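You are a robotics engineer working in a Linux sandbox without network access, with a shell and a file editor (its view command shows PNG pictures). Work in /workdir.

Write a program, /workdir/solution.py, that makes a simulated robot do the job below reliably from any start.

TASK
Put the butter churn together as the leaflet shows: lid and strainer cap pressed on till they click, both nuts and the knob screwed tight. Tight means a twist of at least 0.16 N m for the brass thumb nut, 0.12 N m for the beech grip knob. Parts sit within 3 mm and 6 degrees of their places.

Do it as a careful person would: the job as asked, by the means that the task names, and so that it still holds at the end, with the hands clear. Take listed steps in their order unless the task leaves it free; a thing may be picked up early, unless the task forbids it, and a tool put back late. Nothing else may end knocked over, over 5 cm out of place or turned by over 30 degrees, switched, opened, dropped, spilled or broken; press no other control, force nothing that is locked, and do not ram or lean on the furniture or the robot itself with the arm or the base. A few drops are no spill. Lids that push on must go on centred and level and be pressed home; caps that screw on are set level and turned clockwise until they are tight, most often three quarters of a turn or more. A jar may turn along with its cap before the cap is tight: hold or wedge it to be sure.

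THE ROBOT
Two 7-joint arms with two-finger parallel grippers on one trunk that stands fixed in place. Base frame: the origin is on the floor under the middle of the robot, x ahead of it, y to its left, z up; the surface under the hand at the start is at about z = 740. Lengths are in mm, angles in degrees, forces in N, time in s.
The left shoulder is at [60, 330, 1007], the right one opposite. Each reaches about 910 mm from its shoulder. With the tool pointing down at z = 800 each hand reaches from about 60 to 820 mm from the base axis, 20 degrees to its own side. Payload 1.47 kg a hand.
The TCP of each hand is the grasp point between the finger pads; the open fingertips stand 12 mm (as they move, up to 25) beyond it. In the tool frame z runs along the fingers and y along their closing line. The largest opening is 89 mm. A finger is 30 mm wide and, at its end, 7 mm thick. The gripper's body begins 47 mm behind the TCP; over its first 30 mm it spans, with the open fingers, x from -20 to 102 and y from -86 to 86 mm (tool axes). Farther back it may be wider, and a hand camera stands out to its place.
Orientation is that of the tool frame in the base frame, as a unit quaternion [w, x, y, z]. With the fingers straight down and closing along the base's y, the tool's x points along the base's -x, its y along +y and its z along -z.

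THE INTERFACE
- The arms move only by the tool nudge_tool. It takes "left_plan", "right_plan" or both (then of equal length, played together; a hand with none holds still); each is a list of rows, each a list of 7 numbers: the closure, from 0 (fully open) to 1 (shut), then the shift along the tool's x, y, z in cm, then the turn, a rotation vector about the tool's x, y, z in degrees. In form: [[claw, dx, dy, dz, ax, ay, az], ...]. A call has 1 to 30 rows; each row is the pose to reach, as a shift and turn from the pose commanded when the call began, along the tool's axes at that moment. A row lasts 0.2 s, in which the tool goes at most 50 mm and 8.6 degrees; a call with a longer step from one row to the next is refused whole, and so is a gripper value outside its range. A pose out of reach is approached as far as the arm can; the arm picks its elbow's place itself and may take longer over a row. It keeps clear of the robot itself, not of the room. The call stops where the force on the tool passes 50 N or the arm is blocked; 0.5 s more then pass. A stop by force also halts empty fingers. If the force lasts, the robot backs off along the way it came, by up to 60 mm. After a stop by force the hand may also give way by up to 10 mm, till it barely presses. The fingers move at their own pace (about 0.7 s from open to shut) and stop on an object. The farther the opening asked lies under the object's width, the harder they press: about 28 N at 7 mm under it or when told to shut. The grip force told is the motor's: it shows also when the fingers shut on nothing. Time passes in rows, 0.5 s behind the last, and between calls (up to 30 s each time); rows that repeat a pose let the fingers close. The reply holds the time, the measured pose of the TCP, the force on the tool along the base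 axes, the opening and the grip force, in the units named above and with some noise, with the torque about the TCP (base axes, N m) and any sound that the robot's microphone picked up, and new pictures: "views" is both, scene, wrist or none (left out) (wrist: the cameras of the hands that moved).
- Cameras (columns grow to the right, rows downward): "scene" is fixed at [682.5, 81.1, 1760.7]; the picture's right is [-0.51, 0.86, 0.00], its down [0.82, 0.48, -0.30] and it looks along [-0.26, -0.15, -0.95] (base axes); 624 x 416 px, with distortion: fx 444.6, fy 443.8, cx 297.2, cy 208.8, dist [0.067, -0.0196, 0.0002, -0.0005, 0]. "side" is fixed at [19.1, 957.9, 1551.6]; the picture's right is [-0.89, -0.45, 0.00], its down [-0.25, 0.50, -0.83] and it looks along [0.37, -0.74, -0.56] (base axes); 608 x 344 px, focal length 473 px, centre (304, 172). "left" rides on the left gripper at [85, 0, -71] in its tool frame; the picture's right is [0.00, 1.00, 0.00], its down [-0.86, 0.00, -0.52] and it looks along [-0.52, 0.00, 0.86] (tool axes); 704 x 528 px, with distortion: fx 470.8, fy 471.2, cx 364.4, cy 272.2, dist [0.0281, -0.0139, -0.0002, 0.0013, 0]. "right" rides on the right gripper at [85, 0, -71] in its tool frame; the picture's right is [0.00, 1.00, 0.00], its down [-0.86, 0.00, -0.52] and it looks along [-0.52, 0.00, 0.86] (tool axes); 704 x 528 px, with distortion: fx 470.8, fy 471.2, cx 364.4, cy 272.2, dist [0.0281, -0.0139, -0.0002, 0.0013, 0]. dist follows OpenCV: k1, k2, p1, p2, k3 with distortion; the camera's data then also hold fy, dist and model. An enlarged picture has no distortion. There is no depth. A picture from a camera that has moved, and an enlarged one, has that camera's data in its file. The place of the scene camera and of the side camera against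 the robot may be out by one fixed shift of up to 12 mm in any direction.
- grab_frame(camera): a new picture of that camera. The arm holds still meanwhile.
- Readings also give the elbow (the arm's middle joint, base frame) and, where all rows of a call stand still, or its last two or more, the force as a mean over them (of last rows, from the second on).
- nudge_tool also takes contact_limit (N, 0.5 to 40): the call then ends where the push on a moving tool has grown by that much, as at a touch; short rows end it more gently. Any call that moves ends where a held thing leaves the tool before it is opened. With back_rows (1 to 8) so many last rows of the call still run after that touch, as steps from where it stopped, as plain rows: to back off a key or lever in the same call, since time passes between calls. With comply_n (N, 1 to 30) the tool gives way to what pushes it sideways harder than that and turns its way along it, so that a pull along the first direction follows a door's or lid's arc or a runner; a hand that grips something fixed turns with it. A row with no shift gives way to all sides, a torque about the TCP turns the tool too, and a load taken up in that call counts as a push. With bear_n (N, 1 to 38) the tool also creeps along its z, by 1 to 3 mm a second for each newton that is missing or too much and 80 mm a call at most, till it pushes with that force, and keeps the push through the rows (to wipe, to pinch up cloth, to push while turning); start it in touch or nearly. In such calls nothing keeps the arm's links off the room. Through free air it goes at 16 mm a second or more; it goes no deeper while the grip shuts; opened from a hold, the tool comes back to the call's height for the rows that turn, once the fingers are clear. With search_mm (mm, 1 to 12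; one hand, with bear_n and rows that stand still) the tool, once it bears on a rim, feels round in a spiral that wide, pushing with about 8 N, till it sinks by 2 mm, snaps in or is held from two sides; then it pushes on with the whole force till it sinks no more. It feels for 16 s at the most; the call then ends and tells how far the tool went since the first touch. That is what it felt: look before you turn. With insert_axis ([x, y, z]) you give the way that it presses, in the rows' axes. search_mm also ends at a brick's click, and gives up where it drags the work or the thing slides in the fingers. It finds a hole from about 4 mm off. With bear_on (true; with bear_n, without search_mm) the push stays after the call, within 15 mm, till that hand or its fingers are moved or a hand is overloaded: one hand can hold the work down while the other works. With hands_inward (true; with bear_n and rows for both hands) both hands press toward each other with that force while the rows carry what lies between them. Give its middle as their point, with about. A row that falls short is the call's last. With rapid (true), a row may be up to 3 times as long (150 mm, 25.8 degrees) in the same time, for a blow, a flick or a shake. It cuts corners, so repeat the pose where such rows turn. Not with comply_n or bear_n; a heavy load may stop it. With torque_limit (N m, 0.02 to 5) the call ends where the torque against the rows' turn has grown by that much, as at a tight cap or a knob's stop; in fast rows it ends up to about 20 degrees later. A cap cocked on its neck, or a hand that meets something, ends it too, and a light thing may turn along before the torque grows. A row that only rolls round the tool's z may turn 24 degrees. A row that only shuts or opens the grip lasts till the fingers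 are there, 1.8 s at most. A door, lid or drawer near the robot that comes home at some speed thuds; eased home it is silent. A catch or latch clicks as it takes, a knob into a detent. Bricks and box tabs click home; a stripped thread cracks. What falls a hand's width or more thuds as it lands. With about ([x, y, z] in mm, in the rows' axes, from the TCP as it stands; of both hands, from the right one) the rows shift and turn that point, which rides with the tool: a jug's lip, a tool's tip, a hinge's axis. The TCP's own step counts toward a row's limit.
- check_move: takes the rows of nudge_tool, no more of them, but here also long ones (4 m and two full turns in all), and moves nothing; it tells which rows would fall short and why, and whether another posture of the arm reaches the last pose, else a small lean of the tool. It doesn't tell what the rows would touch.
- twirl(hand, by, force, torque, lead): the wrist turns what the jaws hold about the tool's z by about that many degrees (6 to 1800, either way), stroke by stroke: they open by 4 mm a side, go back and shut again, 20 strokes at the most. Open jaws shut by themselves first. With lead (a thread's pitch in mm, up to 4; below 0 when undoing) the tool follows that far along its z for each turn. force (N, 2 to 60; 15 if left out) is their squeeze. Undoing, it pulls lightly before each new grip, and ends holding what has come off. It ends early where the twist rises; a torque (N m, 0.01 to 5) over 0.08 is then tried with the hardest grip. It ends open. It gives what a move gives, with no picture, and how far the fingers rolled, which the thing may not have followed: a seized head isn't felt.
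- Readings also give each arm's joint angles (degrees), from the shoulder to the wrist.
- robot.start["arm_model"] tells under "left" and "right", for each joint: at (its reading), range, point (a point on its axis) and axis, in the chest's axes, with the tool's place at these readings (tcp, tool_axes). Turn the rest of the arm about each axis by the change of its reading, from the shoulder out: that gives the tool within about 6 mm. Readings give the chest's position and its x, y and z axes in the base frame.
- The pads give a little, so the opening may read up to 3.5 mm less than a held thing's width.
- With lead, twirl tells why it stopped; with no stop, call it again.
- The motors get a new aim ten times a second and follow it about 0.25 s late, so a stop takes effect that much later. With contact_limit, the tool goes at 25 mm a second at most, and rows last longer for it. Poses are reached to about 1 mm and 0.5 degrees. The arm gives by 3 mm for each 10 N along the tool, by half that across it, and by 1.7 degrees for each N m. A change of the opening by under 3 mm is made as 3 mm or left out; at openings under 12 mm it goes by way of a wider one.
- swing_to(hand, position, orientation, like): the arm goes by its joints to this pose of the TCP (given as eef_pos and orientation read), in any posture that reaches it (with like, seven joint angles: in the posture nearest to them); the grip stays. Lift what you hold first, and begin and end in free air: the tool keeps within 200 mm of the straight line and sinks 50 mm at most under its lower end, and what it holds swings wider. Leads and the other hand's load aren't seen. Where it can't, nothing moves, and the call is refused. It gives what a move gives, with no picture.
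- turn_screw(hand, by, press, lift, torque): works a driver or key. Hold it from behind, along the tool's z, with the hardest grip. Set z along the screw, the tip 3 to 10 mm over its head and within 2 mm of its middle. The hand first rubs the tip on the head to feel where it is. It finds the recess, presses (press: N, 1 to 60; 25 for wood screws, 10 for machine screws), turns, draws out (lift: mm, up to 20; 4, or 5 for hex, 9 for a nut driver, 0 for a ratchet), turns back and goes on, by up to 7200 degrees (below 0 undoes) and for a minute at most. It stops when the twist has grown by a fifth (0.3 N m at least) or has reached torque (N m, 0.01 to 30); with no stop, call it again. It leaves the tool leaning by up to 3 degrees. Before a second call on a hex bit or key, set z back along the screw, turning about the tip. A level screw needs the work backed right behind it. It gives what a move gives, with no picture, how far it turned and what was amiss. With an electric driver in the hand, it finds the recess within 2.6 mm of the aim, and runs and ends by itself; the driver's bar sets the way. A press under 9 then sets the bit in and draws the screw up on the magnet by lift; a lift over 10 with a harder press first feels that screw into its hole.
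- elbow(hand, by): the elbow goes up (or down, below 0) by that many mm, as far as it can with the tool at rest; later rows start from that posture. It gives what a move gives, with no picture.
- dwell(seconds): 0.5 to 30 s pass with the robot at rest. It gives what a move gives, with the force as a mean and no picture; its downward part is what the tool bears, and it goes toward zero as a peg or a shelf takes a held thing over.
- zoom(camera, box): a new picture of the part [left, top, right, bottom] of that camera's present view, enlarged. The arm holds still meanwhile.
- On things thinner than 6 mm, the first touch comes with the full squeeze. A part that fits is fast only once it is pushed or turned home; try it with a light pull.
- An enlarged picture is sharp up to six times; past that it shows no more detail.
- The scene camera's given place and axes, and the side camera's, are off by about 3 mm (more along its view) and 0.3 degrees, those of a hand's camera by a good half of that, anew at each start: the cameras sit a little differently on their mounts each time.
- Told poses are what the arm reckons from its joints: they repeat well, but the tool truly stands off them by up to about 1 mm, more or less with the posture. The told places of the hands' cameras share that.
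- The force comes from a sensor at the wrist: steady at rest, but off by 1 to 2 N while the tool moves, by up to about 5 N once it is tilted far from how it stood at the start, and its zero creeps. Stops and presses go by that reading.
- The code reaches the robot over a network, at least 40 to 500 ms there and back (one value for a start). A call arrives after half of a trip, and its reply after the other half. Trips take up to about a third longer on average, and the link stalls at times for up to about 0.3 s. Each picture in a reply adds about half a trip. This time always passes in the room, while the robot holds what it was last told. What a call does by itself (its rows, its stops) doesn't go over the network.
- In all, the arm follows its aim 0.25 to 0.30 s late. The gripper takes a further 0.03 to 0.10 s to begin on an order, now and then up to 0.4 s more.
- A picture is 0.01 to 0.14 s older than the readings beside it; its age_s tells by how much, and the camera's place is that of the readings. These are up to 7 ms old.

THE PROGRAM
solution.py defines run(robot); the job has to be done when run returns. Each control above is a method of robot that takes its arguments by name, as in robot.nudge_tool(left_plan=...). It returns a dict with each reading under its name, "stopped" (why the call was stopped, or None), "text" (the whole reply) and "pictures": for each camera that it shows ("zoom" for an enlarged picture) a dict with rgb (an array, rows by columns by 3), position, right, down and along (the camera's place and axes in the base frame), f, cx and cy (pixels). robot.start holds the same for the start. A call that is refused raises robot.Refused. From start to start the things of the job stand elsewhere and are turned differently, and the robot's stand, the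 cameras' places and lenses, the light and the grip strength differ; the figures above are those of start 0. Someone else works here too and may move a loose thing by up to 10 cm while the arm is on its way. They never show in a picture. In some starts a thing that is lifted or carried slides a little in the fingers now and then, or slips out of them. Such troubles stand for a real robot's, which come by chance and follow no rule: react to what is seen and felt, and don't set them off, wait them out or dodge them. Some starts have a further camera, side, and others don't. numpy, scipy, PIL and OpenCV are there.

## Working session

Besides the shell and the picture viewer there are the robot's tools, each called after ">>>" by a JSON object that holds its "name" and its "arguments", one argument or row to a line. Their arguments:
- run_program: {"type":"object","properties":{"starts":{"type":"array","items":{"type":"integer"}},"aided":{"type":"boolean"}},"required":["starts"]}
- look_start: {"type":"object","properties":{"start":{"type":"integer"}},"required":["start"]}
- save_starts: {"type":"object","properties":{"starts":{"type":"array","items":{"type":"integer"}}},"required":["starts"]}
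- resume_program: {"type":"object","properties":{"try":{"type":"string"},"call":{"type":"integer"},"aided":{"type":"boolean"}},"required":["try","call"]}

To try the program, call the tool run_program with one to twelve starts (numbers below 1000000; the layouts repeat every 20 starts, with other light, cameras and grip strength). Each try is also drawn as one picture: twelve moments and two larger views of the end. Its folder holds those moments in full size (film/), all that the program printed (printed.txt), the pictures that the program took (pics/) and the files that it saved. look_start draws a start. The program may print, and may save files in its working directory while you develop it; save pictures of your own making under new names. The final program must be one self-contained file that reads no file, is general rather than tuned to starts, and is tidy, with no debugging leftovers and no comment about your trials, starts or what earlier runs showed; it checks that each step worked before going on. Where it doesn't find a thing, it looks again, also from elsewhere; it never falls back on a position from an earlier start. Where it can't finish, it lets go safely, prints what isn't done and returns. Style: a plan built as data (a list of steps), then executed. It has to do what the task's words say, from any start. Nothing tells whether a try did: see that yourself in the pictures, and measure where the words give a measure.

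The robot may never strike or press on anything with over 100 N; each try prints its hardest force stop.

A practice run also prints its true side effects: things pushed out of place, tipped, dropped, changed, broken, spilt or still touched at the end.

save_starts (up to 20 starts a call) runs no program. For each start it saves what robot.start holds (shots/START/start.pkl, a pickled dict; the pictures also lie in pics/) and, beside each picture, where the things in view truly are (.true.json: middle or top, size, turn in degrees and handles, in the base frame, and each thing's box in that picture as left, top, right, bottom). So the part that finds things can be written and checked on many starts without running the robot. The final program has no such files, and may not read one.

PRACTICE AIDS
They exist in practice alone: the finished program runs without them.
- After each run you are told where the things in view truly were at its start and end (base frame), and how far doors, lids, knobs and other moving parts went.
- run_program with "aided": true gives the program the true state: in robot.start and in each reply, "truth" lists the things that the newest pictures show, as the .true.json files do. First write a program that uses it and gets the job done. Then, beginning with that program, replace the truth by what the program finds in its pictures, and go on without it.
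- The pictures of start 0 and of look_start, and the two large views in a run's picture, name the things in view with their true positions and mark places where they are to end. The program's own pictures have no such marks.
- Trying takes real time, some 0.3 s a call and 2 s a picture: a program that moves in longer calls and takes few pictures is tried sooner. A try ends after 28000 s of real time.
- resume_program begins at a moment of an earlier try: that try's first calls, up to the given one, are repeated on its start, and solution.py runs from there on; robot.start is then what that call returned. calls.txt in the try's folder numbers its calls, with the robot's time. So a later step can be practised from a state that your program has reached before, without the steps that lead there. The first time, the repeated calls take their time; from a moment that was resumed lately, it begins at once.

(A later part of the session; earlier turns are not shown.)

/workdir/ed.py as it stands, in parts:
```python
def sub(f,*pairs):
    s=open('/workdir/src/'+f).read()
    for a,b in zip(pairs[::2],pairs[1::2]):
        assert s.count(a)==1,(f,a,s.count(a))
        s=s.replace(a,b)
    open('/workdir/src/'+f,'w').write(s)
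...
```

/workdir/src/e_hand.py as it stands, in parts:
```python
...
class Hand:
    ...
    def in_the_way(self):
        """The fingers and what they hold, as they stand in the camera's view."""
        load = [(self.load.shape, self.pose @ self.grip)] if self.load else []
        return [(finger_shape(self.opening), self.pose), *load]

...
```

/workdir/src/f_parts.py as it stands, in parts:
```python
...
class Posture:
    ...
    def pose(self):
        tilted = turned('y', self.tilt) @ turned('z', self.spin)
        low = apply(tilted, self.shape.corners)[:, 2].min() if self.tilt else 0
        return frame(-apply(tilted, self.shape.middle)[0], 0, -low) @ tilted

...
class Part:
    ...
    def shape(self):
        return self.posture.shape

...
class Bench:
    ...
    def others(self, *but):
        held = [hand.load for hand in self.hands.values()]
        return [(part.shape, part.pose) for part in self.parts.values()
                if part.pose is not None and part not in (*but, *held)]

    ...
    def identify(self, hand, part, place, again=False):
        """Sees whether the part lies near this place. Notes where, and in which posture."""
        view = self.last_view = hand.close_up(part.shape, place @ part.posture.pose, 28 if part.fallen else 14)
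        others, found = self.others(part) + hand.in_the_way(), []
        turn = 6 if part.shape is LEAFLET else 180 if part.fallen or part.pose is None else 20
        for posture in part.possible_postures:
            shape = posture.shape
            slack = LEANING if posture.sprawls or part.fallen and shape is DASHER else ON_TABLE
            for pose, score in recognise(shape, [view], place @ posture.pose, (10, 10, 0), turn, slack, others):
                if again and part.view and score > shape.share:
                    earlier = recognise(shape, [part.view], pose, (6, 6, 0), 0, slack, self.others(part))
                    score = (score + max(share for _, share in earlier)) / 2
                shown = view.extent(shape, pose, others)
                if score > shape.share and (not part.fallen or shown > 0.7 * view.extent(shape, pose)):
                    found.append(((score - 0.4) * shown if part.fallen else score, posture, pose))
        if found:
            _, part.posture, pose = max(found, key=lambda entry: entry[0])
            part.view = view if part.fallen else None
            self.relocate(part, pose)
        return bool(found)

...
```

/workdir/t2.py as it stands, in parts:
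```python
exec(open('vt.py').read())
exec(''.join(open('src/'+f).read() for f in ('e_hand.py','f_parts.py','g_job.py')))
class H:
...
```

```bash
cd /workdir && cat src/g_job.py
```

```text
# ---------------------------------------------------------------- the job

# Where a part is tried, one after the other, if it bears on the rim of its seat.
TAPS = [(0, 0), *(apply(frame(yaw=yaw), (1.3, 0, 0))[:2] for yaw in (90, 270, 30, 210, 150, 330))]
FAR_SIDE = 100.0  # a part that lies this far over the middle is left to the other hand


def grasp_stance(hand, place, grasp, yaw, lean):
    """The stance for a grasp of a part on this place; a leaning pad keeps its low corner up."""
    lift = 14 * abs(math.sin(math.radians(lean))) * (grasp.at[2] < 10)
    tips = place @ frame(*grasp.at) @ frame(0, 0, lift, yaw) @ frame(grasp.ahead) @ turned('y', lean) @ DOWN
    return withdrawn(stance_of(tips, hand.easy_yaw), tip_reach(grasp.width))


def carry_stance(hand, pose):
    """The stance that brings the held part to this pose."""
    stance = stance_of(pose @ inverse(hand.grip), hand.easy_yaw)
    stance[:3] += pose[:3, 3] - (tool_pose(stance) @ hand.grip)[:3, 3]
    return stance


def squared(grip, aim, part, grasp):
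    """The grip after the fingers have shut: they centre the part and turn its flats to them."""
    if part.shape in (LID, WHEEL, BAR):
        grip[:3, :3] = aim[:3, :3]
    elif part.shape is DASHER and grasp.mounts:
        grip = moved(grip, frame(), (0, 0, 0, -math.degrees(math.asin(grip[1, 2])), 0, 0))
    grip[1, 3] -= apply(grip @ inverse(part.posture.pose), grasp.at)[1]
    return grip


class Job(Bench):
    # Picking up and laying down

    def hand_for(self, part):
        """The hand that is to take the part: its own, unless it has fallen far to the other side."""
        hand = self.hands[part.side]
        other = self.other_hand(hand)
        if part.pose is None:
            other.park()
            self.take_stock(hand)
        if part.pose is None:
            hand.park()
            if self.find(other, [part]):
                raise Trouble(f'the {part.name} is not found')
        if part.pose[1, 3] * other.outward > FAR_SIDE:
            hand, other = other, hand
        other.park()
        return hand

    def best_stance(self, hand, part, place, grasp):
        """How the hand best stands for this grasp of the part on this place, and the room it has there."""
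        level = [yaw for yaw in grasp.yaws if abs((place @ frame(yaw=yaw))[2, 1]) < (0.07 if grasp.mounts else 0.25)]
        stances = [grasp_stance(hand, place, grasp, yaw, lean) for yaw in level for lean in grasp.leans]
        if grasp.slants:
            stances = [stance for stance in stances if hand.reaches(withdrawn(stance, 130))]
        return self.roomiest(hand, stances, hand_points(grasp.opening), hand.easy_yaw + wrap(70 * part.setbacks, 240),
                             SURE_ROOM, place[2, 3] + 1, part)

    def choose_grasp(self, hand, part):
        """The first of the part's grasps with enough room, else the roomiest, and the stance for it.

        Repeated failures of a grasp count against its room.
        """
        choices = []
        for grasp in part.posture.grasps:
            stance, room = self.best_stance(hand, part, part.place, grasp)
            if room > -LEAST_ROOM:
                choices.append((room - 14 * (part.tried.count(grasp) // 2), grasp, stance))
                if choices[-1][0] > LEAST_ROOM:
                    break
        if not choices:
            raise Trouble(f'there is no room to take the {part.name}')
        return max(choices, key=lambda choice: choice[0])[1:]

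    def hover(self, hand, part, height):
        """Brings the hand this far over the part, ready for a grasp. Gives the grasp and its stance."""
        grasp, stance = self.choose_grasp(hand, part)
        hand.aim_opening(grasp.opening + (19 if height > 50 else 0))
        height += apply(part.pose, part.shape.corners)[:, 2].max() - stance[2]
        hand.travel(withdrawn(stance, height) if grasp.slants else raised(stance, height))
        return grasp, stance

    def look_from_above(self, hand, part):
        for _ in range(3):
            if hand.contorted:
                hand.park()
            if part.pose is None:
                self.take_stock(hand)
            if part.pose is None:
                raise Trouble(f'the {part.name} is not found')
            self.hover(hand, part, 70)
            if not part.fallen:
                part.pose = self.sight(hand, part, part.pose)
            elif not self.identify(hand, part, part.place, again=True):
                part.lose()
                part.setbacks += 1
            if part.pose is not None:
                return
        raise Trouble(f'the {part.name} cannot be made out from above')

    def take(self, hand, part):
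        self.look_from_above(hand, part)
        grasp, stance = self.hover(hand, part, 50)
        part.tried.append(grasp)
        if hand.touches(stance) and hand.stance[2] > stance[2] + (4 if grasp.mounts else 8):
            raise Trouble(f'something is in the way of the {hand.side} hand')
        seen = part.pose
        if grasp.mounts:
            seen = self.sight(hand, part, part.pose, (3, 3, 0), 3, (1, 1, 0.7, 0, 0, 2), [self.last_view])
        if seen is None:
            raise Trouble(f'the {part.name} is not between the fingers')
        hand.set_opening(0)
        if hand.opening < 2 or grasp.mounts and abs(hand.opening - grasp.width + 0.5) > 2.5:
            raise Trouble(f'the fingers shut to {hand.opening:.0f} mm on the {part.name}')
        hand.load, hand.grasp, hand.held_width = part, grasp, hand.opening
        part.tried, part.clicks = [], hand.clicks
        hand.grip = squared(inverse(hand.pose) @ seen, inverse(tool_pose(stance)) @ part.pose, part, grasp)
        tallest = max(apply(pose, shape.corners)[:, 2].max() for shape, pose in self.others(self.parts['leaflet']))
        swing = norm(apply(hand.grip, part.shape.corners)[:, ::2], axis=1).max()
        hand.carry_height = min(TRAVEL, tallest + 25 + max(swing, 30))
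        if part.shape is DASHER and part.fallen and grasp.mounts:
            self.straighten(hand)
        self.draw_out(hand)
        hand.rise()

    def straighten(self, hand):
        """Sets the dasher upright where it leaned, in a jar in the middle, so that it comes out freely."""
        pose, seat = hand.pose @ hand.grip, self.seat_pose(hand.load)
        foot = pose[:3, 3]
        if math.dist(foot[:2], seat[:2, 3]) < 45:
            hand.lift(max(seat[2, 3] + hand.load.seat.entry + 2 - foot[2], 2))
            foot = *seat[:2, 3], (hand.pose @ hand.grip)[2, 3]
        hand.touches(carry_stance(hand, frame(*foot, yaw_of(pose))), pace=3, force=9)

    def draw_out(self, hand):
        """If something hangs over the part just taken, draws the part out from under it."""
        shape, pose = hand.load.shape, hand.pose @ hand.grip
        load = apply(pose, np.linspace(shape.middle, shape.corners[::1 + len(shape.corners) // 120], 5).reshape(-1, 3))
        column = np.vstack([load + (0, 0, height) for height in range(0, 240, 15)])
        own, top = np.vstack([load, apply(hand.pose, hand_points(hand.opening))]), load[:, 2].max()
        if self.room(column, top + 5) > 2:
            return
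        for shift in (apply(frame(yaw=yaw), (far, 0, 5)) for far in (20, 40, 60, 90) for yaw in AROUND):
            on_the_way = min(self.room(own + share * shift, TABLE + 5) for share in (0.3, 0.6, 1))
            if on_the_way > min(self.room(own, TABLE + 5), 3) - 1 and self.room(column + shift, top + 5) > LEAST_ROOM:
                hand.lift(5)
                hand.touches(hand.stance + (*shift[:2], 0, 0, 0))
                return

    def sight_held(self, hand, slide, spin):
        """Looks for the held part, which may have slid (mm) and spun this far. Gives its pose, or None."""
        shape = hand.load.shape
        view = hand.close_up(shape, hand.pose @ hand.grip, slide - 4)
        pose, fingers = hand.pose @ hand.grip, hand.in_the_way()[:1]
        pads = hand.pose @ frame(z=tip_reach(hand.opening) - 8) @ turned('y', -hand.stance[4])
        poses = [moved(pose, pads, (0, 0, 0, 0, tilt, 0)) @ frame(yaw=yaw)
                 for tilt in range(-18, 19, 3) for yaw in range(-spin, spin + 1, 3)]
        guesses = search(shape, view, poses, grid(0, 0, slide, step=0.5), 0.7, fingers)
        kept, score = fit(shape, pose, [view], (0.3, 0.3, 0.5, 0.3, 0.4, 0.3), fingers, pads, 1)
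        slid = [fit(shape, guess, [view], (0.4, 0.3, 2, 0.3, 1.5, 2.3 if spin else 0.3), fingers, pads, 1.5)
                for guess in guesses]
        return best_fit(shape, [(kept, score + 0.06), *slid])

    def check_grip(self, hand):
        """Sees how the part now sits between the pads. Tells whether it was made out."""
        shape = hand.load.shape
        if hand.lost_load:
            raise Trouble(f'the {hand.load.name} slipped out of the fingers')
        spins = shape in (PINION, DASHER)
        seen = self.sight_held(hand, 14, 12 if spins else 0)
        if seen is None:
            seen = self.sight_held(hand, 36, 45 if spins else 0)
        if seen is not None and norm(apply(seen - hand.pose @ hand.grip, shape.corners), axis=1).max() > 1:
            hand.grip = inverse(hand.pose) @ seen
        return seen is not None

    def free_spot(self, hand):
        """Seeks where to lay the held part on the table, close by, so that it is easy to take again.

        Gives the hand's stance, and the posture and place that the part will have.
        """
        part = hand.load
        lean = stance_of(part.pose @ inverse(hand.grip), 0)[4] + hand.grasp.turn
        own = np.vstack([apply(hand.grip, part.shape.corners), hand_points(hand.grasp.opening)])
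        spots = sorted(grid(120, 200, 0, step=20) + (500, 240 * hand.outward, TABLE),
                       key=lambda spot: (-self.room(CLEARING + spot), math.dist(spot, part.pose[:3, 3])))
        for enough, spot, yaw in product((SURE_ROOM, LEAST_ROOM), spots, (90, 120, 60, 270, 240, 300)):
            pose = tool_pose((0, 0, 0, yaw * hand.outward, lean))
            middle, lowest = apply(pose @ hand.grip, part.shape.middle), apply(pose, own)[:, 2].min()
            stance = np.array([*spot - (*middle[:2], lowest), yaw * hand.outward, lean])
            posture = min(part.postures, key=lambda posture: abs(posture.tilt - tilt_of(pose @ hand.grip)))
            place = frame(*spot, heading_of(pose @ hand.grip))
            if (hand.reaches(raised(stance, 100)) and hand.reaches(withdrawn(stance, 70))
                    and self.room(swept(stance, own)) >= enough
                    and self.best_stance(hand, part, place, posture.grasps[0])[1] >= enough):
                return stance, posture, place
        raise Trouble(f'there is no free spot for the {part.name}')

    def set_down(self, hand):
        """Lays the held part on the table; an upright dasher, which cannot stand there, goes in the jar."""
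        part = hand.load
        if part.shape is DASHER and (hand.grasp.mounts or hand.grasp.turn):
            yaw = self.seat_yaw(hand, part)
            hand.travel(raised(self.seat_stance(hand, part, yaw), 155))
            self.check_grip(hand)
            stance, posture, place = self.seat_stance(hand, part, yaw), None, None
        else:
            stance, posture, place = self.free_spot(hand)
        hand.travel(raised(stance, 30 if posture else 150))
        hand.touches(raised(stance, -12), pace=2.5)
        hand.release()
        part.lose()
        if posture:
            part.posture, part.pose = posture, place @ posture.pose

    # Putting on

    def look_at(self, hand, name):
        base = self.parts[name]
        seen = self.sight(hand, base, base.pose, (8, 8, 0), 8, (3, 3, 1, 0, 0, 3))
        if seen is None:
            raise Trouble(f'the {name} is not where it was')
        self.relocate(base, frame(*seen[:3, 3], yaw_of(seen)))

    def seat_stance(self, hand, part, yaw):
        return carry_stance(hand, self.seat_pose(part) @ frame(yaw=yaw))

    def seat_yaw(self, hand, part):
        """Of the turns in which the held part fits its seat, the one that leaves the hand best placed."""
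        seat = part.seat
        yaws = np.arange(0, 360, part.shape.period or 15)
        stances = [self.seat_stance(hand, part, yaw) for yaw in yaws]
        best, _ = self.roomiest(hand, [raised(stance, seat.loose) for stance in stances],
                                hand_points(hand.grasp.width + 9, hollow=True),
                                hand.easy_yaw + wrap(seat.yaw - hand.easy_yaw), 0)
        if best is None:
            raise Trouble(f'the seat of the {part.name} is out of reach')
        return min(zip(yaws, stances), key=lambda pair: abs(pair[1][3] - best[3]))[0]

    def lower_onto(self, hand, part):
        """Brings the held part down onto its seat. Tells whether it went on."""
        seat, yaw = part.seat, self.seat_yaw(hand, part)
        hand.travel(raised(self.seat_stance(hand, part, yaw), seat.entry) + (*seat.peek, 0, 0))
        if not self.check_grip(hand):
            raise Trouble(f'the {part.name} cannot be made out in the fingers')
        self.look_at(hand, seat.base)
        height = seat.entry + 3
        hand.move(raised(self.seat_stance(hand, part, yaw), seat.entry + max(seat.peek[2] - 15, 20)), pace=20)
        for tap in TAPS:
            goal = self.seat_stance(hand, part, yaw) + (*tap, 0, 0, 0)
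            bears = hand.touches(raised(goal, height + 3)) or hand.touches(raised(goal, -7), pace=1.5, force=7)
            self.check_grip(hand)
            height, aside, askew = self.miss(hand)
            if aside > 4 or askew > 9:
                break
            if bears and height < seat.loose:
                return True
            if not seat.loose < height < seat.entry + 3:
                break
            hand.lift(6)
        hand.lift(max(seat.entry - height, 0) + 25)
        return False

    def miss(self, hand):
        """How far the held part is above its seat, beside it, and tilted against it."""
        pose, seat = hand.pose @ hand.grip, self.seat_pose(hand.load)
        offset = (pose - seat)[:3, 3]
        return offset[2], norm(offset[:2]), tilt_of(inverse(seat) @ pose)

    def inspect(self, hand, part, height):
        """Sees that the part sits on its seat, at most this height above it."""
        if part.shape is not LID:  # the lid hides its base
            self.look_at(hand, part.seat.base)
        part.pose = self.sight_on_seat(hand, part, height)
        if part.pose is None or not self.sits(part, height, 3.5):
            part.lose()
            raise Trouble(f'the {part.name} is not seen to sit right')

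    # Screwing

    def hold_churn(self, hand):
        """Grips the lid, so that the churn does not turn along with a screw."""
        at, lean, opening, width = HOLDS[hand.side]
        lid, hold = self.parts['lid'], frame(*at) @ turned('y', lean) @ DOWN @ frame(z=-tip_reach(width))
        hand.aim_opening(opening)
        hand.travel(withdrawn(stance_of(lid.pose @ hold, hand.easy_yaw), 80))
        self.look_at(hand, 'lid')
        stance = stance_of(lid.pose @ hold, hand.easy_yaw)
        hand.move(withdrawn(stance, 60), pace=10)
        hand.approach(stance)
        hand.set_opening(0)
        if abs(hand.opening - width) > 3:
            raise Trouble(f'the {hand.side} hand has no hold of the lid')

    def slow_stroke(self, hand, stance, width, enough):
        """Turns on through 48 degrees with the hardest grip. Gives the greatest twist that was felt."""
        hand.approach(stance + (0, 0, 0, 24, 0))
        hand.play([[0] * 6] * 3)
        free, peak = hand.reading('wrist_torque')[2], 0.0
        hand.set_opening(0)
        for _ in range(16):
            hand.play([[0] * 5 + [3]] * 3)
            peak = max(peak, hand.reading('wrist_torque')[2] - free)
            if peak > enough:
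                break
        hand.set_opening(width + 7)
        return peak

    def tighten(self, hand, stance, screw):
        """Takes the part deeper and draws it tight. Gives the greatest twist that was felt."""
        hand.move(stance + (0, 0, 0, 24, 0))
        peak, enough = 0.0, screw.twist + 0.06
        for _ in range(6):
            peak = max(peak, self.slow_stroke(hand, raised(stance, -screw.deeper), screw.width, enough))
            if not screw.twist / 2 < peak < enough:
                break
        hand.move(stance, pace=2)
        return peak

    def run_down(self, hand, stance, screw):
        """Turns the part down its stud, stroke by stroke. Tells whether it got tight."""
        for stroke in range(14):
            hand.twist(-ROLL_LIMIT - hand.roll, 23)
            hand.set_opening(screw.width - 4)
            stiff = hand.twist(2 * ROLL_LIMIT, 15, torque_limit=0.1)
            hand.set_opening(screw.width + 7)
            if (stiff or stroke > 9) and self.tighten(hand, stance, screw) > screw.twist:
                return True
        return False

    # Steps of the plan

    def survey(self, side):
        hand = self.hands[side]
        hand.set_opening(FULL_OPENING)
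        for lookout in LOOKOUTS:
            hand.look_out(lookout)
            if hand.calibrate():
                break
        else:
            raise Trouble(f'the {side} camera does not make out its fingers')
        for part in self.find(hand, [part for part in self.parts.values() if part.side == side and part.pose is None]):
            if part.seat or part.shape is JAR:
                raise Trouble(f'the {part.name} is not found')

    def put_on(self, name):
        part = self.parts[name]
        hand = self.hands[part.side]
        for _ in range(6):
            if hand.load:
                self.set_down(hand)
            hand = self.hand_for(part)
            if part.mounted:
                break
            self.take(hand, part)
            if hand.grasp.mounts:
                if not any(self.lower_onto(hand, part) for _ in range(2)):
                    raise Trouble(f'the {name} does not go onto its seat')
                part.pose = hand.pose @ hand.grip
                part.mount()
                hand.release()
                break
        else:
            raise Trouble(f'the {name} does not get upright')
        self.inspect(hand, part, part.seat.loose)
        if hand.side != part.side:
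            hand.park()

    def press_home(self, name, opening, height, yaw):
        """Presses on the part's middle with the fingertips till it clicks."""
        part = self.parts[name]
        hand = self.hands[part.side]
        if not part.mounted:
            self.put_on(name)
        point = apply(self.seat_pose(part), (0, 0, height + tip_reach(opening)))
        stance = np.array([*point, yaw_of(self.parts['lid'].pose) + yaw, 0])
        hand.aim_opening(opening)
        hand.travel(raised(stance, 60))
        hand.approach(raised(stance, 12))
        free = hand.reading('ft_force')[2]
        if not hand.touches(raised(stance, -4), pace=1.5):
            raise Trouble(f'the {name} is not under the fingers')
        while hand.clicks == part.clicks and hand.reading('ft_force')[2] - free < 44:
            if hand.play([[0, 0, 1.5, 0, 0, 0]] * 2) or hand.stance[2] < stance[2] - 6:
                break
        hand.back_off(60)
        if hand.clicks == part.clicks:
            raise Trouble(f'the {name} did not click')
        self.inspect(hand, part, 0)

    def screw_tight(self, name, screw):
        part = self.parts[name]
        hand = self.hands[part.side]
        holder = self.other_hand(hand)
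        if not part.mounted:
            self.put_on(name)
        hand.park()
        self.hold_churn(holder)
        stance = np.array([*self.seat_pose(part)[:3, 3], part.seat.yaw + 90 + yaw_of(self.parts['lid'].pose), 0])
        hand.aim_opening(screw.width + 20)
        hand.travel(raised(stance, part.shape.corners[:, 2].max() + 70))
        self.inspect(hand, part, part.seat.loose)
        stance[:3] = *part.pose[:2, 3], self.seat_pose(part)[2, 3] + screw.height + tip_reach(screw.width)
        hand.aim_opening(screw.width + 7)
        hand.move(raised(stance, 30), pace=10)
        hand.approach(stance)
        tight = self.run_down(hand, stance, screw)
        hand.move(raised(stance, 45), pace=10)
        holder.set_opening(holder.opening + 15)
        holder.back_off(80)
        if not tight:
            raise Trouble(f'the {name} did not get tight')
        self.inspect(hand, part, 0)

    # Carrying the plan out

    def come_clear(self):
        """Lifts both hands out of the work; only a load stays in the fingers."""
        for hand in self.hands.values():
            if hand.lost_load:
                hand.load.lose()
                hand.load = None
            if not hand.load and hand.stance[2] < TRAVEL - 30:
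                hand.set_opening(hand.opening + 9)
                hand.back_off(40)
            hand.rise()

    def carry_out(self, action, subject, *details):
        """Does one step of the plan, anew after each trouble. Tells whether it is done."""
        hand = self.hands[subject if subject in self.hands else self.parts[subject].side]
        other = self.other_hand(hand)
        for attempt in range(10):
            try:
                if attempt:
                    self.come_clear()
                if other.load:
                    self.set_down(other)
                other.park()
                if hand.contorted and not hand.load:
                    hand.park()
                if attempt and subject in self.parts:
                    self.take_stock(hand)
                action(self, subject, *details)
                return True
            except Trouble as trouble:
                print(f'Trouble: {trouble}.')
                if subject in self.parts:
                    self.parts[subject].setbacks += 1
        return False

    def finish(self):
        """Lays down what is still held, and takes both hands away."""
        for _ in range(3):
            try:
                self.come_clear()
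                for hand in self.hands.values():
                    if hand.load:
                        self.set_down(hand)
                    hand.park()
                return
            except Trouble as trouble:
                print(f'Trouble: {trouble}.')


@dataclass(frozen=True)
class Screw:
    width: float
    height: float  # of the fingertips above the seat, where they turn clear of everything
    deeper: float  # by so much they may go down for a short stroke
    twist: float  # N m


THUMB_NUT, GRIP_KNOB = Screw(22.6, 11.3, 6.5, 0.16), Screw(29.6, 41, 0, 0.12)

# How each hand holds the lid: fingertips in the lid's frame, lean, opening, width.
HOLDS = {'left': ((-26, 12, 29.6), -45, 20, 6), 'right': ((45, 0, 62), 90, FULL_OPENING, 70.4)}

PLAN = [
    (Job.survey, 'right'),
    (Job.survey, 'left'),
    (Job.put_on, 'dasher'),
    (Job.put_on, 'lid'),
    (Job.press_home, 'lid', 16, 19.5, 360),
    (Job.put_on, 'washer'),
    (Job.put_on, 'pinion'),
    (Job.put_on, 'crank wheel'),
    (Job.put_on, 'bearing bar'),
    (Job.put_on, 'first nut'),
    (Job.screw_tight, 'first nut', THUMB_NUT),
    (Job.put_on, 'second nut'),
    (Job.screw_tight, 'second nut', THUMB_NUT),
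    (Job.put_on, 'strainer cap'),
    (Job.press_home, 'strainer cap', 0, 16, 385),
    (Job.put_on, 'knob'),
    (Job.screw_tight, 'knob', GRIP_KNOB),
]


def run(robot):
    job, steps = Job(robot), list(PLAN)
    while steps and job.carry_out(*steps[0]):
        del steps[0]
    job.finish()
    for action, subject, *_ in steps:
        print(f'Not done: {action.__name__.replace("_", " ")}: {subject}.')
    if not steps:
        print('The churn is put together.')
```

```bash
cd /workdir && cp -r src src_v7 && python3 - <<'E'
from ed import *
sub('f_parts.py', """        others, found = self.others(part) + hand.in_the_way(), []
        turn =""", """        others, found = self.others(part) + hand.in_the_way(), []
        twins = [pose[:3, 3] for shape, pose in self.others(part) if shape in (own.shape for own in part.postures)]
        turn =""",
"""                if again and part.view and score > shape.share:
""", """                if any(math.dist(pose[:3, 3], twin) < 15 for twin in twins):
                    continue
                if again and part.view and score > shape.share:
""")
E
./build.sh dev && cat src/z_dev.py | head -120; cat tr lg
```

```text
# ================= practice logging (not part of the final program)
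import time as _time
np.set_printoptions(precision=1, suppress=True, linewidth=200)
_N={'glass churn jar':JAR,'beech dasher':DASHER,'brass washer':WASHER,'brass pinion':PINION,'crank wheel':WHEEL,'red bearing bar':BAR,'red churn lid':LID,'brass thumb nut':NUT,'white strainer cap':CAP,'beech grip knob':KNOB,'washer rest':REST,'dasher block':BLOCK,'leaflet':LEAFLET}
_S={'n':0,'truth':[],'clock':0,'score':0}
_LOG=open('log.txt','w')
def _log(*a): print('%4d %5.0f'%(_S['n'],_S['clock']),*a,file=_LOG,flush=True)
_print=print
def print(*a,**k):
    _print(*a,**k)
    if 'file' not in k: _log('PRINT',*a)
def _show(p): return None if p is None else np.array([*p[:3,3],yaw_of(p),tilt_of(p)])
def _truth(shape,pose):
    shape={**{id(s):PINION for s in LYING_PINIONS},id(LYING_NUT):NUT,id(UPTURNED_NUT):NUT,id(OPEN_CAP):CAP}.get(id(shape),shape)
    c=[t for t in _S['truth'] if _N.get(t['name']) is shape]
    if not c: return ''
    t=min(c,key=lambda t:norm(np.array(t['centre'][:2])-pose[:2,3]))
    off={id(LID):5.5,id(WHEEL):11.5}.get(id(shape),0); a=np.radians(t['yaw'])
    return 'TRUE %s'%np.array([t['centre'][0]-off*np.cos(a),t['centre'][1]-off*np.sin(a),t['foot_top_z'][0],t['yaw'],t['tilt']])
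_call=Hand.call
_TQ=[]
def _c(self,control,**a):
    r=_call(self,control,**a); _S['n']+=1; _S['clock']=r.get('clock',_S['clock'])
    _TQ.append(r.get(self.side+'_wrist_torque',[0,0,0])[2])
    t=r.get('truth')
    if t and r.get('pictures'): _S['truth']=t['things'] if isinstance(t,dict) else t
    if r.get(self.side+'_gripper_force',0)>5: _S['F']=r[self.side+'_gripper_force']
    extra=[l[:200] for l in r['text'].split('\n') if l.startswith('heard') or 'reach' in l or 'search' in l or 'felt' in l]
    if r['stopped'] and 'held thing' in r['stopped'] and self.load: _log('SLIP',self.load.name,self.stance,control)
    if r['stopped'] or extra or control=='swing_to' or 'search_mm' in a: _log('   ',self.side,control,[k for k in a if 'plan' not in k],(r['stopped'] or '')[:60],extra,self.stance,'F',self.reading('ft_force'),'w',self.opening,'J',self.reading('joint angles').round())
    return r
Hand.call=_c
_bf=best_fit
def best_fit(shape,fits):
    _S['score']=max([f[1] for f in fits],default=0); _S['best']=max(fits,key=lambda f:f[1],default=(None,0))[0]; return _bf(shape,fits)
_sight=Bench.sight
def _s(self,hand,part,guess,*a,**k):
    p=_sight(self,hand,part,guess,*a,**k)
    _log('  sight' if p is not None else '  MISS ',part.name,'%.2f'%_S['score'],_show(_S['best']),'guess',_show(guess),_truth(part.shape,guess)); return p
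Bench.sight=_s
_cg=Job.check_grip
def _g(self,hand):
    g=hand.grip.copy(); part=hand.load
    try: return _cg(self,hand)
    finally:
        b=_S['best']
        if b is not None:
            d=inverse(hand.pose)@b; at=np.array(hand.grasp.at)
            _log('  grip',part.name,'%.2f'%_S['score'],'d',apply(d,at)-apply(g,at),Rotation.from_matrix(d[:3,:3]@g[:3,:3].T).as_rotvec(degrees=True),'at',apply(g,at),'SLID' if not np.allclose(g,hand.grip) else '','w',hand.opening,'F',hand.reading('gripper_force'),_show(b),_truth(part.shape,b))
Job.check_grip=_g
def _wrap(cls,name,after=None):
    f=getattr(cls,name)
    def w(self,*a,**k):
        r=f(self,*a,**k); _log(' ',name,after(self,r,*a)); return r
    setattr(cls,name,w)
_wrap(Hand,'calibrate',lambda s,r:(s.side,r,round(_S['score'],2),s.camera_fix[:3,3]))
_rm=Bench.roomiest
def _rm2(self,*a):
    r=_rm(self,*a); _S.setdefault('rooms',[]).append(round(float(r[1]),1)); return r
Bench.roomiest=_rm2
_cgr=Job.choose_grasp
def _cgr2(self,hand,part):
    _S['rooms']=[]; r=None
    try: r=_cgr(self,hand,part)
    finally: _log('  choose',part.name,'tilt',part.posture.tilt,_S['rooms'],r and r[1])
    return r
Job.choose_grasp=_cgr2
_wrap(Job,'free_spot',lambda s,r,h:(r[0],r[1].tilt,_show(r[2])))
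_wrap(Job,'miss',lambda s,r,h:(h.load.name,(h.pose@h.grip)[:3,3]-s.seat_pose(h.load)[:3,3]))
_do=Job.draw_out
def _do2(self,hand):
    a=hand.stance; w=hand.opening; _do(self,hand); _log('  took',hand.load.name,'w',w,'drawn',(hand.stance-a)[:3].round())
Job.draw_out=_do2
_rec=recognise
def recognise(shape,*a):
    f=_rec(shape,*a); _S.setdefault('rec',[]).append(max([x[1] for x in f],default=0)); return f
_idf=Bench.identify
def _idf2(self,hand,part,place,*a,**k):
    _S['rec']=[]; r=_idf(self,hand,part,place,*a,**k)
    _log('  found' if r else '  none ',part.name,' '.join('%.2f'%x for x in _S['rec']),_show(part.pose if r else place),_truth(part.shape,place) if r else ''); return r
Bench.identify=_idf2
_wrap(Job,'lower_onto',lambda s,r,h,p:(p.name,r,'off',(h.pose@h.grip)[:3,3]-s.seat_pose(p)[:3,3],h.stance,h.reading('ft_force')))
_wrap(Job,'tighten',lambda s,r,h,*a:(round(float(r),2),'F',_S.get('F'),' '.join('%d'%(100*q) for q in _TQ[-24:])))
_wrap(Job,'hold_churn',lambda s,r,h:(h.opening,h.reading('ft_force'),h.reading('joint angles').round()))
_go=Hand.go
def _gg(self,goal,*a,**k):
    _S['depth']=_S.get('depth',0)+1
    if _S['depth']>1: _log('   SHORT',self.side,'goal',goal,'at',self.stance,'J',self.reading('joint angles').round(),self.readings['text'][:150].replace('\n',' | '))
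    try: return _go(self,goal,*a,**k)
    finally: _S['depth']-=1
Hand.go=_gg
import pickle as _pk, glob as _gl
def _save(job,index):
    st={'index':index,'n':_S['n'],'parts':{k:(p.pose,p.mounted,p.clicks,p.postures.index(p.posture),p.fallen) for k,p in job.parts.items()},
        'hands':{k:{a:(getattr(h,a) if a!='load' else h.load and h.load.name) for a in ('closure','drift','camera_fix','yaw_offset','mount','lens_pose','load','grip','clicks')} for k,h in job.hands.items()},
        'lens':{k:h.lens and (h.lens.eye,h.lens.matrix,h.lens.focal,h.lens.size) for k,h in job.hands.items()},'readings':{k:v for k,v in job.hands['left'].readings.items() if k.startswith(('left_','right_'))}}
    _pk.dump(st,open('state_%04d.pkl'%_S['n'],'wb'))
def _step(f,index):
    def w(self,*a):
        _log('STEP',f.__name__,a); _save(self,index); return f(self,*a)
    w.__name__=f.__name__; return w
PLAN[:]=[(_step(s[0],i),*s[1:]) for i,s in enumerate(PLAN) if not(_FAST and s[0].__name__=='screw_tight') and (not _STATE or i>=_STATE['index'])]
if _STATE:
    _init=Bench.__init__
    def _i(self,robot):
        robot.start={**_STATE['readings'],**robot.start}
        _init(self,robot); _S['n']=_STATE['n']
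        for k,(pose,m,c,*x) in _STATE['parts'].items():
            p=self.parts[k]; p.pose,p.mounted,p.clicks=pose,m,c
            if x: p.posture,p.fallen=p.postures[x[0]],x[1]
        for k,d in _STATE['hands'].items():
            h=self.hands[k]; h.__dict__.update(d); h.load=h.load and self.parts[h.load]
            if _STATE['lens'][k]:
                h.lens=View.__new__(View); h.lens.eye,h.lens.matrix,h.lens.focal,h.lens.size=_STATE['lens'][k]
    Bench.__init__=_i
#!/bin/bash
# short list of the notable lines of the runs that begin with $1
for d in runs/$1*; do r=$(basename $d); echo == $r; ./lg $r 400 | awk '/STEP survey \(.left/{q=1} /STEP/&&!/survey/{p=1} p' | grep -E "SLID|SLIP|MISS|PRINT|SHORT|thud|search_mm|False${2:+|$2}" | sed 's/F \[.*w / w /; s/ at \[[^]]*\]//; s/ J \[.*//; s/TRUE.*//; s/\[.bear_n., .search_mm., .insert_axis.\]/search/' | cut -c1-${4:-125} | head -${3:-14}; done
#!/bin/bash
sed 's/guess \[[^]]*\]//; s/stopped in row [0-9]* ([a-z]* hand): //; s/the force on the tool chan[a-z ]*/touch/; s/array//g; s/  */ /g; s/\[ /[/g; s/nudge_tool //' runs/$1*/log.txt | cut -c1-${2:-210}
```

>>> {"name": "run_program", "arguments": {
  "starts": [303,1,221,133,103,208],
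  "aided": true
}}

```text
start 303: the program ran to its end; ended at 1293 s after 717 calls; force stops 0; side effects: none; picture: runs/071_start303/film.png
truly, at the start (base frame, mm): glass churn jar middle [519.0, 27.0, 811.0], turned -104.0 degrees; beech dasher middle [393.0, 186.0, 828.0], turned -77.0 degrees; brass washer middle [629.0, -327.0, 755.0], turned -78.0 degrees; brass pinion middle [367.0, -34.0, 748.0], turned -110.0 degrees; crank wheel middle [636.0, -176.0, 795.0], turned -94.0 degrees; red bearing bar middle [551.0, -129.0, 749.0], turned 19.0 degrees; red churn lid middle [614.0, 208.0, 786.0], turned -80.0 degrees; brass thumb nut middle [482.0, -278.0, 748.0], turned -101.0 degrees; brass thumb nut middle [531.0, -273.0, 748.0], turned -112.0 degrees; white strainer cap middle [442.0, 301.0, 748.0], turned -60.0 degrees; beech grip knob middle [514.0, 398.0, 768.0], turned -64.0 degrees; dasher block middle [393.0, 186.0, 753.0], turned -97.0 degrees; washer rest middle [629.0, -327.0, 747.0], turned -78.0 degrees
truly, at the end (base frame, mm): glass churn jar middle [519.0, 28.0, 811.0], turned -103.0 degrees; beech dasher middle [519.0, 29.0, 830.0], turned -87.0 degrees; brass washer middle [520.0, 29.0, 892.0], turned 1.0 degrees; brass pinion middle [520.0, 29.0, 901.0], turned -87.0 degrees; crank wheel middle [522.0, -39.0, 925.0], turned 3.0 degrees; red bearing bar middle [521.0, -24.0, 951.0], turned 91.0 degrees; red churn lid middle [520.0, 24.0, 917.0], turned -88.0 degrees; brass thumb nut middle [545.0, -24.0, 960.0], turned -84.0 degrees; brass thumb nut middle [497.0, -25.0, 960.0], turned -143.0 degrees; white strainer cap middle [484.0, 41.0, 895.0], turned 86.0 degrees; beech grip knob middle [530.0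, 63.0, 914.0], turned 59.0 degrees; dasher block middle [393.0, 186.0, 753.0], turned -97.0 degrees; washer rest middle [629.0, -327.0, 747.0], turned -78.0 degrees
The churn is put together.

start 1: the program ran to its end; ended at 1192 s after 595 calls; force stops 0; side effects: none; picture: runs/071_start1/film.png
truly, at the start (base frame, mm): glass churn jar middle [523.0, 17.0, 811.0], turned -96.0 degrees; beech dasher middle [462.0, 158.0, 828.0], turned -48.0 degrees; brass washer middle [533.0, -271.0, 755.0], turned -84.0 degrees; brass pinion middle [439.0, -171.0, 748.0], turned -114.0 degrees; crank wheel middle [526.0, -146.0, 795.0], turned -94.0 degrees; red bearing bar middle [376.0, -124.0, 749.0], turned 33.0 degrees; red churn lid middle [628.0, 283.0, 786.0], turned -89.0 degrees; brass thumb nut middle [586.0, -245.0, 748.0], turned -108.0 degrees; brass thumb nut middle [526.0, -330.0, 748.0], turned -101.0 degrees; white strainer cap middle [378.0, 260.0, 748.0], turned -63.0 degrees; beech grip knob middle [510.0, 333.0, 768.0], turned -97.0 degrees; dasher block middle [462.0, 158.0, 753.0], turned -68.0 degrees; washer rest middle [533.0, -271.0, 747.0], turned -84.0 degrees; leaflet middle [765.0, -37.0, 873.0], turned -91.0 degrees
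truly, at the end (base frame, mm): glass churn jar middle [522.0, 17.0, 811.0], turned -96.0 degrees; beech dasher middle [522.0, 17.0, 830.0], turned 1.0 degrees; brass washer middle [522.0, 17.0, 892.0], turned 2.0 degrees; brass pinion middle [522.0, 17.0, 901.0], turned -174.0 degrees; crank wheel middle [524.0, -51.0, 925.0], turned 2.0 degrees; red bearing bar middle [523.0, -36.0, 951.0], turned 92.0 degrees; red churn lid middle [522.0, 12.0, 917.0], turned -89.0 degrees; brass thumb nut middle [500.0, -37.0, 960.0], turned 12.0 degrees; brass thumb nut middle [548.0, -35.0, 960.0], turned 161.0 degrees; white strainer cap middle [487.0, 30.0, 895.0], turned 85.0 degrees; beech grip knob middle [533.0, 51.0, 914.0], turned 30.0 degrees; washer rest middle [533.0, -271.0, 747.0], turned -84.0 degrees; dasher block middle [462.0, 158.0, 753.0], turned -68.0 degrees
Trouble: the first nut slipped out of the fingers.
The churn is put together.

start 221: the program ran to its end; ended at 951 s after 514 calls; force stops 0; side effects: none; picture: runs/071_start221/film.png
truly, at the start (base frame, mm): glass churn jar middle [523.0, 17.0, 811.0], turned -96.0 degrees; beech dasher middle [463.0, 158.0, 828.0], turned -48.0 degrees; brass washer middle [533.0, -271.0, 755.0], turned -84.0 degrees; brass pinion middle [439.0, -172.0, 748.0], turned -114.0 degrees; crank wheel middle [526.0, -146.0, 795.0], turned -94.0 degrees; red bearing bar middle [375.0, -124.0, 749.0], turned 33.0 degrees; red churn lid middle [628.0, 282.0, 786.0], turned -89.0 degrees; brass thumb nut middle [586.0, -245.0, 748.0], turned -108.0 degrees; brass thumb nut middle [526.0, -331.0, 748.0], turned -101.0 degrees; white strainer cap middle [378.0, 259.0, 748.0], turned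 -63.0 degrees; beech grip knob middle [510.0, 333.0, 768.0], turned -97.0 degrees; dasher block middle [463.0, 158.0, 753.0], turned -68.0 degrees; washer rest middle [533.0, -271.0, 747.0], turned -84.0 degrees
truly, at the end (base frame, mm): glass churn jar middle [523.0, 17.0, 811.0], turned -97.0 degrees; beech dasher middle [523.0, 18.0, 830.0], turned 2.0 degrees; brass washer middle [523.0, 17.0, 892.0], turned 1.0 degrees; brass pinion middle [524.0, 17.0, 901.0], turned -177.0 degrees; crank wheel middle [524.0, -50.0, 925.0], turned 75.0 degrees; red bearing bar middle [524.0, -36.0, 951.0], turned 91.0 degrees; red churn lid middle [523.0, 13.0, 917.0], turned -89.0 degrees; brass thumb nut middle [500.0, -36.0, 960.0], turned 70.0 degrees; brass thumb nut middle [548.0, -35.0, 960.0], turned 165.0 degrees; white strainer cap middle [488.0, 31.0, 895.0], turned 67.0 degrees; beech grip knob middle [534.0, 52.0, 914.0], turned 32.0 degrees; washer rest middle [533.0, -271.0, 747.0], turned -84.0 degrees; dasher block middle [462.0, 158.0, 753.0], turned -68.0 degrees
The churn is put together.

start 133: the program ran to its end; ended at 981 s after 545 calls; force stops 0; side effects: none; picture: runs/071_start133/film.png
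truly, at the start (base frame, mm): glass churn jar middle [472.0, 1.0, 811.0], turned -102.0 degrees; beech dasher middle [432.0, 174.0, 828.0], turned -40.0 degrees; brass washer middle [568.0, -307.0, 755.0], turned -75.0 degrees; brass pinion middle [474.0, -162.0, 748.0], turned -82.0 degrees; crank wheel middle [612.0, -99.0, 795.0], turned -71.0 degrees; red bearing bar middle [393.0, -208.0, 749.0], turned 10.0 degrees; red churn lid middle [608.0, 239.0, 786.0], turned -86.0 degrees; brass thumb nut middle [660.0, -192.0, 748.0], turned -93.0 degrees; brass thumb nut middle [481.0, -208.0, 748.0], turned -59.0 degrees; white strainer cap middle [338.0, 229.0, 748.0], turned -78.0 degrees; beech grip knob middle [498.0, 351.0, 768.0], turned -92.0 degrees; dasher block middle [432.0, 174.0, 753.0], turned -60.0 degrees; washer rest middle [568.0, -307.0, 747.0], turned -75.0 degrees
truly, at the end (base frame, mm): glass churn jar middle [473.0, 0.0, 811.0], turned -101.0 degrees; beech dasher middle [473.0, 0.0, 830.0], turned 2.0 degrees; brass washer middle [473.0, 0.0, 892.0], turned 3.0 degrees; brass pinion middle [473.0, 0.0, 901.0], turned 92.0 degrees; crank wheel middle [477.0, -68.0, 925.0], turned 17.0 degrees; red bearing bar middle [475.0, -53.0, 951.0], turned -87.0 degrees; red churn lid middle [473.0, -4.0, 917.0], turned -87.0 degrees; brass thumb nut middle [500.0, -51.0, 960.0], turned 113.0 degrees; brass thumb nut middle [452.0, -54.0, 960.0], turned -94.0 degrees; white strainer cap middle [438.0, 13.0, 895.0], turned 76.0 degrees; beech grip knob middle [483.0, 35.0, 914.0], turned 36.0 degrees; dasher block middle [432.0, 174.0, 753.0], turned -60.0 degrees; washer rest middle [568.0, -307.0, 747.0], turned -75.0 degrees
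The churn is put together.

start 103: the program ran to its end; ended at 1182 s after 533 calls; force stops 0; side effects: none; picture: runs/071_start103/film.png
truly, at the start (base frame, mm): glass churn jar middle [519.0, 27.0, 811.0], turned -104.0 degrees; beech dasher middle [393.0, 186.0, 828.0], turned -77.0 degrees; brass washer middle [629.0, -327.0, 755.0], turned -78.0 degrees; brass pinion middle [367.0, -34.0, 748.0], turned -110.0 degrees; crank wheel middle [636.0, -176.0, 795.0], turned -94.0 degrees; red bearing bar middle [551.0, -129.0, 749.0], turned 19.0 degrees; red churn lid middle [614.0, 208.0, 786.0], turned -80.0 degrees; brass thumb nut middle [482.0, -278.0, 748.0], turned -101.0 degrees; brass thumb nut middle [531.0, -273.0, 748.0], turned -112.0 degrees; white strainer cap middle [442.0, 301.0, 748.0], turned -60.0 degrees; beech grip knob middle [514.0, 398.0, 768.0], turned -64.0 degrees; dasher block middle [393.0, 186.0, 753.0], turned -97.0 degrees; washer rest middle [629.0, -327.0, 747.0], turned -78.0 degrees
truly, at the end (base frame, mm): glass churn jar middle [520.0, 27.0, 811.0], turned -104.0 degrees; beech dasher middle [520.0, 27.0, 830.0], turned -92.0 degrees; brass washer middle [520.0, 27.0, 892.0], turned -9.0 degrees; brass pinion middle [520.0, 27.0, 901.0], turned -94.0 degrees; crank wheel middle [519.0, -40.0, 925.0], turned 171.0 degrees; red bearing bar middle [519.0, -26.0, 951.0], turned 90.0 degrees; red churn lid middle [520.0, 23.0, 917.0], turned -90.0 degrees; brass thumb nut middle [543.0, -26.0, 960.0], turned -140.0 degrees; brass thumb nut middle [495.0, -26.0, 960.0], turned -143.0 degrees; white strainer cap middle [485.0, 42.0, 895.0], turned 74.0 degrees; beech grip knob middle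 [532.0, 61.0, 914.0], turned 70.0 degrees; dasher block middle [393.0, 186.0, 753.0], turned -97.0 degrees; washer rest middle [629.0, -327.0, 747.0], turned -78.0 degrees
The churn is put together.

start 208: the program ran to its end; ended at 1332 s after 640 calls; force stops 0; side effects: none; picture: runs/071_start208/film.png
truly, at the start (base frame, mm): glass churn jar middle [477.0, 34.0, 811.0], turned -81.0 degrees; beech dasher middle [430.0, 229.0, 828.0], turned -98.0 degrees; brass washer middle [639.0, -344.0, 755.0], turned -65.0 degrees; brass pinion middle [435.0, -122.0, 748.0], turned -71.0 degrees; crank wheel middle [610.0, -169.0, 795.0], turned -59.0 degrees; red bearing bar middle [514.0, -129.0, 749.0], turned -10.0 degrees; red churn lid middle [596.0, 190.0, 786.0], turned -80.0 degrees; brass thumb nut middle [508.0, -265.0, 748.0], turned -73.0 degrees; brass thumb nut middle [483.0, -354.0, 748.0], turned -121.0 degrees; white strainer cap middle [534.0, 296.0, 748.0], turned -78.0 degrees; beech grip knob middle [585.0, 322.0, 768.0], turned -99.0 degrees; dasher block middle [430.0, 229.0, 753.0], turned -118.0 degrees; washer rest middle [639.0, -344.0, 747.0], turned -65.0 degrees
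truly, at the end (base frame, mm): glass churn jar middle [477.0, 34.0, 811.0], turned -83.0 degrees; beech dasher middle [477.0, 34.0, 830.0], turned -90.0 degrees; brass washer middle [478.0, 34.0, 892.0], turned 0.0 degrees; brass pinion middle [478.0, 35.0, 901.0], turned -90.0 degrees; crank wheel middle [477.0, -34.0, 925.0], turned 0.0 degrees; red bearing bar middle [477.0, -19.0, 951.0], turned 89.0 degrees; red churn lid middle [477.0, 29.0, 917.0], turned -91.0 degrees; brass thumb nut middle [501.0, -19.0, 960.0], turned -114.0 degrees; brass thumb nut middle [453.0, -19.0, 960.0], turned 69.0 degrees; white strainer cap middle [442.0, 48.0, 895.0], turned 13.0 degrees; beech grip knob middle [490.0, 68.0, 914.0], turned 27.0 degrees; dasher block middle [430.0, 229.0, 753.0], turned -118.0 degrees; washer rest middle [639.0, -344.0, 747.0], turned -65.0 degrees
Trouble: the pinion slipped out of the fingers.
Trouble: the first nut slipped out of the fingers.
The churn is put together.
```

```bash
cd /workdir; for r in runs/071_*; do echo == $r; ./lg $(basename $r) 150 | grep -E "tighten|SLIP|PRINT|thud" | cut -c1-130; done
```

```text
== runs/071_start1
 209 369 SLIP first nut [592.3 -244.1 801.8 -0.6 15.1] nudge_tool
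 209 369 PRINT Trouble: the first nut slipped out of the fingers.
 342 673 tighten (0.24, 'F', 27.9, '3 1 2 2 2 -10 1 2 4 3 2 16 23 21 10 14 7 9 12 24 24 27 3 2')
 443 886 tighten (0.24, 'F', 28.1, '5 3 2 4 3 4 2 3 3 3 17 14 13 17 15 12 11 5 22 20 25 27 3 3')
 576 1158 tighten (0.22, 'F', 27.9, '-1 -1 -1 -1 -2 -1 0 2 -3 -1 -1 -1 -9 -1 0 -2 -2 -1 10 13 14 20 -1 1')
 595 1192 PRINT The churn is put together.
 285 614 tighten (0.25, 'F', 27.9, '1 2 -1 0 0 0 2 0 1 0 -3 0 0 0 -15 0 -1 0 1 5 22 26 0 0')
 382 843 tighten (0.26, 'F', 28.4, '1 -1 1 0 1 1 0 0 1 1 1 -1 0 4 9 6 12 13 17 18 23 27 1 1')
 514 1144 tighten (0.19, 'F', 28.1, '1 0 1 1 1 1 0 1 1 1 1 1 -7 1 0 0 0 2 9 9 17 19 0 0')
 533 1182 PRINT The churn is put together.
 288 499 tighten (0.24, 'F', 24.7, '1 -2 0 -1 1 -1 0 1 2 -3 0 0 0 0 5 6 6 9 14 12 21 24 -1 -1')
 382 689 tighten (0.25, 'F', 24.3, '-2 0 -1 1 -2 0 0 0 0 0 0 0 1 -1 4 10 13 17 11 19 18 26 0 0')
 526 950 tighten (0.19, 'F', 24.5, '1 0 0 -2 0 1 3 -3 1 1 -1 3 1 2 1 -18 0 1 0 0 -2 19 0 0')
 545 981 PRINT The churn is put together.
== runs/071_start103
 285 614 tighten (0.25, 'F', 27.9, '1 2 -1 0 0 0 2 0 1 0 -3 0 0 0 -15 0 -1 0 1 5 22 26 0 0')
 382 843 tighten (0.26, 'F', 28.4, '1 -1 1 0 1 1 0 0 1 1 1 -1 0 4 9 6 12 13 17 18 23 27 1 1')
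 514 1144 tighten (0.19, 'F', 28.1, '1 0 1 1 1 1 0 1 1 1 1 1 -7 1 0 0 0 2 9 9 17 19 0 0')
 533 1182 PRINT The churn is put together.
== runs/071_start133
 288 499 tighten (0.24, 'F', 24.7, '1 -2 0 -1 1 -1 0 1 2 -3 0 0 0 0 5 6 6 9 14 12 21 24 -1 -1')
 382 689 tighten (0.25, 'F', 24.3, '-2 0 -1 1 -2 0 0 0 0 0 0 0 1 -1 4 10 13 17 11 19 18 26 0 0')
 526 950 tighten (0.19, 'F', 24.5, '1 0 0 -2 0 1 3 -3 1 1 -1 3 1 2 1 -18 0 1 0 0 -2 19 0 0')
 545 981 PRINT The churn is put together.
== runs/071_start208
 141 269 SLIP pinion [435.5 -122.5 798.2 -160.8 0.2] nudge_tool
 141 269 PRINT Trouble: the pinion slipped out of the fingers.
 241 467 SLIP first nut [485.1 -354.6 994.2 -149.7 0.2] nudge_tool
 241 467 right [] the held thing left the tool; ['heard: thud'] [485.1 -354.6 994.2 -149.7 0.2] F [-0.6 -0.1 0. ] w 0.0 J [-53. -1
 241 467 PRINT Trouble: the first nut slipped out of the fingers.
 380 776 tighten (0.24, 'F', 27.4, '-11 0 1 2 1 0 15 16 16 12 9 5 6 12 18 19 20 22 17 18 13 25 1 0')
 491 1008 tighten (0.25, 'F', 27.8, '19 18 17 15 10 10 8 10 15 20 20 20 20 18 17 0 0 0 -8 15 17 25 0 -1')
 621 1296 tighten (0.2, 'F', 27.6, '1 1 3 -2 1 1 0 -1 1 0 1 -3 1 1 1 1 2 9 10 12 18 21 2 2')
 640 1332 PRINT The churn is put together.
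== runs/071_start221
 280 489 tighten (0.23, 'F', 28.2, '-1 0 -3 1 0 -2 -1 0 -1 0 -2 0 0 0 -10 -1 -1 0 0 0 20 23 -2 1')
 367 669 tighten (0.24, 'F', 27.9, '-1 -1 -1 -4 -1 -2 1 -3 0 -2 -1 -2 0 0 1 -4 -1 -1 0 -1 -2 23 -1 -1')
 495 920 tighten (0.19, 'F', 28.3, '2 3 -2 2 2 -1 1 2 1 2 -1 3 2 4 -11 2 2 1 2 -2 17 21 2 2')
 514 950 PRINT The churn is put together.
== runs/071_start303
 358 629 tighten (0.3, 'F', 20.6, '10 14 0 0 0 -3 10 20 14 12 11 8 7 2 3 -3 11 14 17 15 20 30 0 0')
 564 984 tighten (0.2, 'F', 19.9, '11 1 0 0 0 -2 11 14 17 12 11 5 9 6 2 -3 11 17 19 14 11 8 0 0')
 698 1260 tighten (0.21, 'F', 19.9, '2 1 2 1 1 1 1 2 1 1 2 -16 1 1 1 1 1 11 13 18 19 22 1 1')
 717 1293 PRINT The churn is put together.
```

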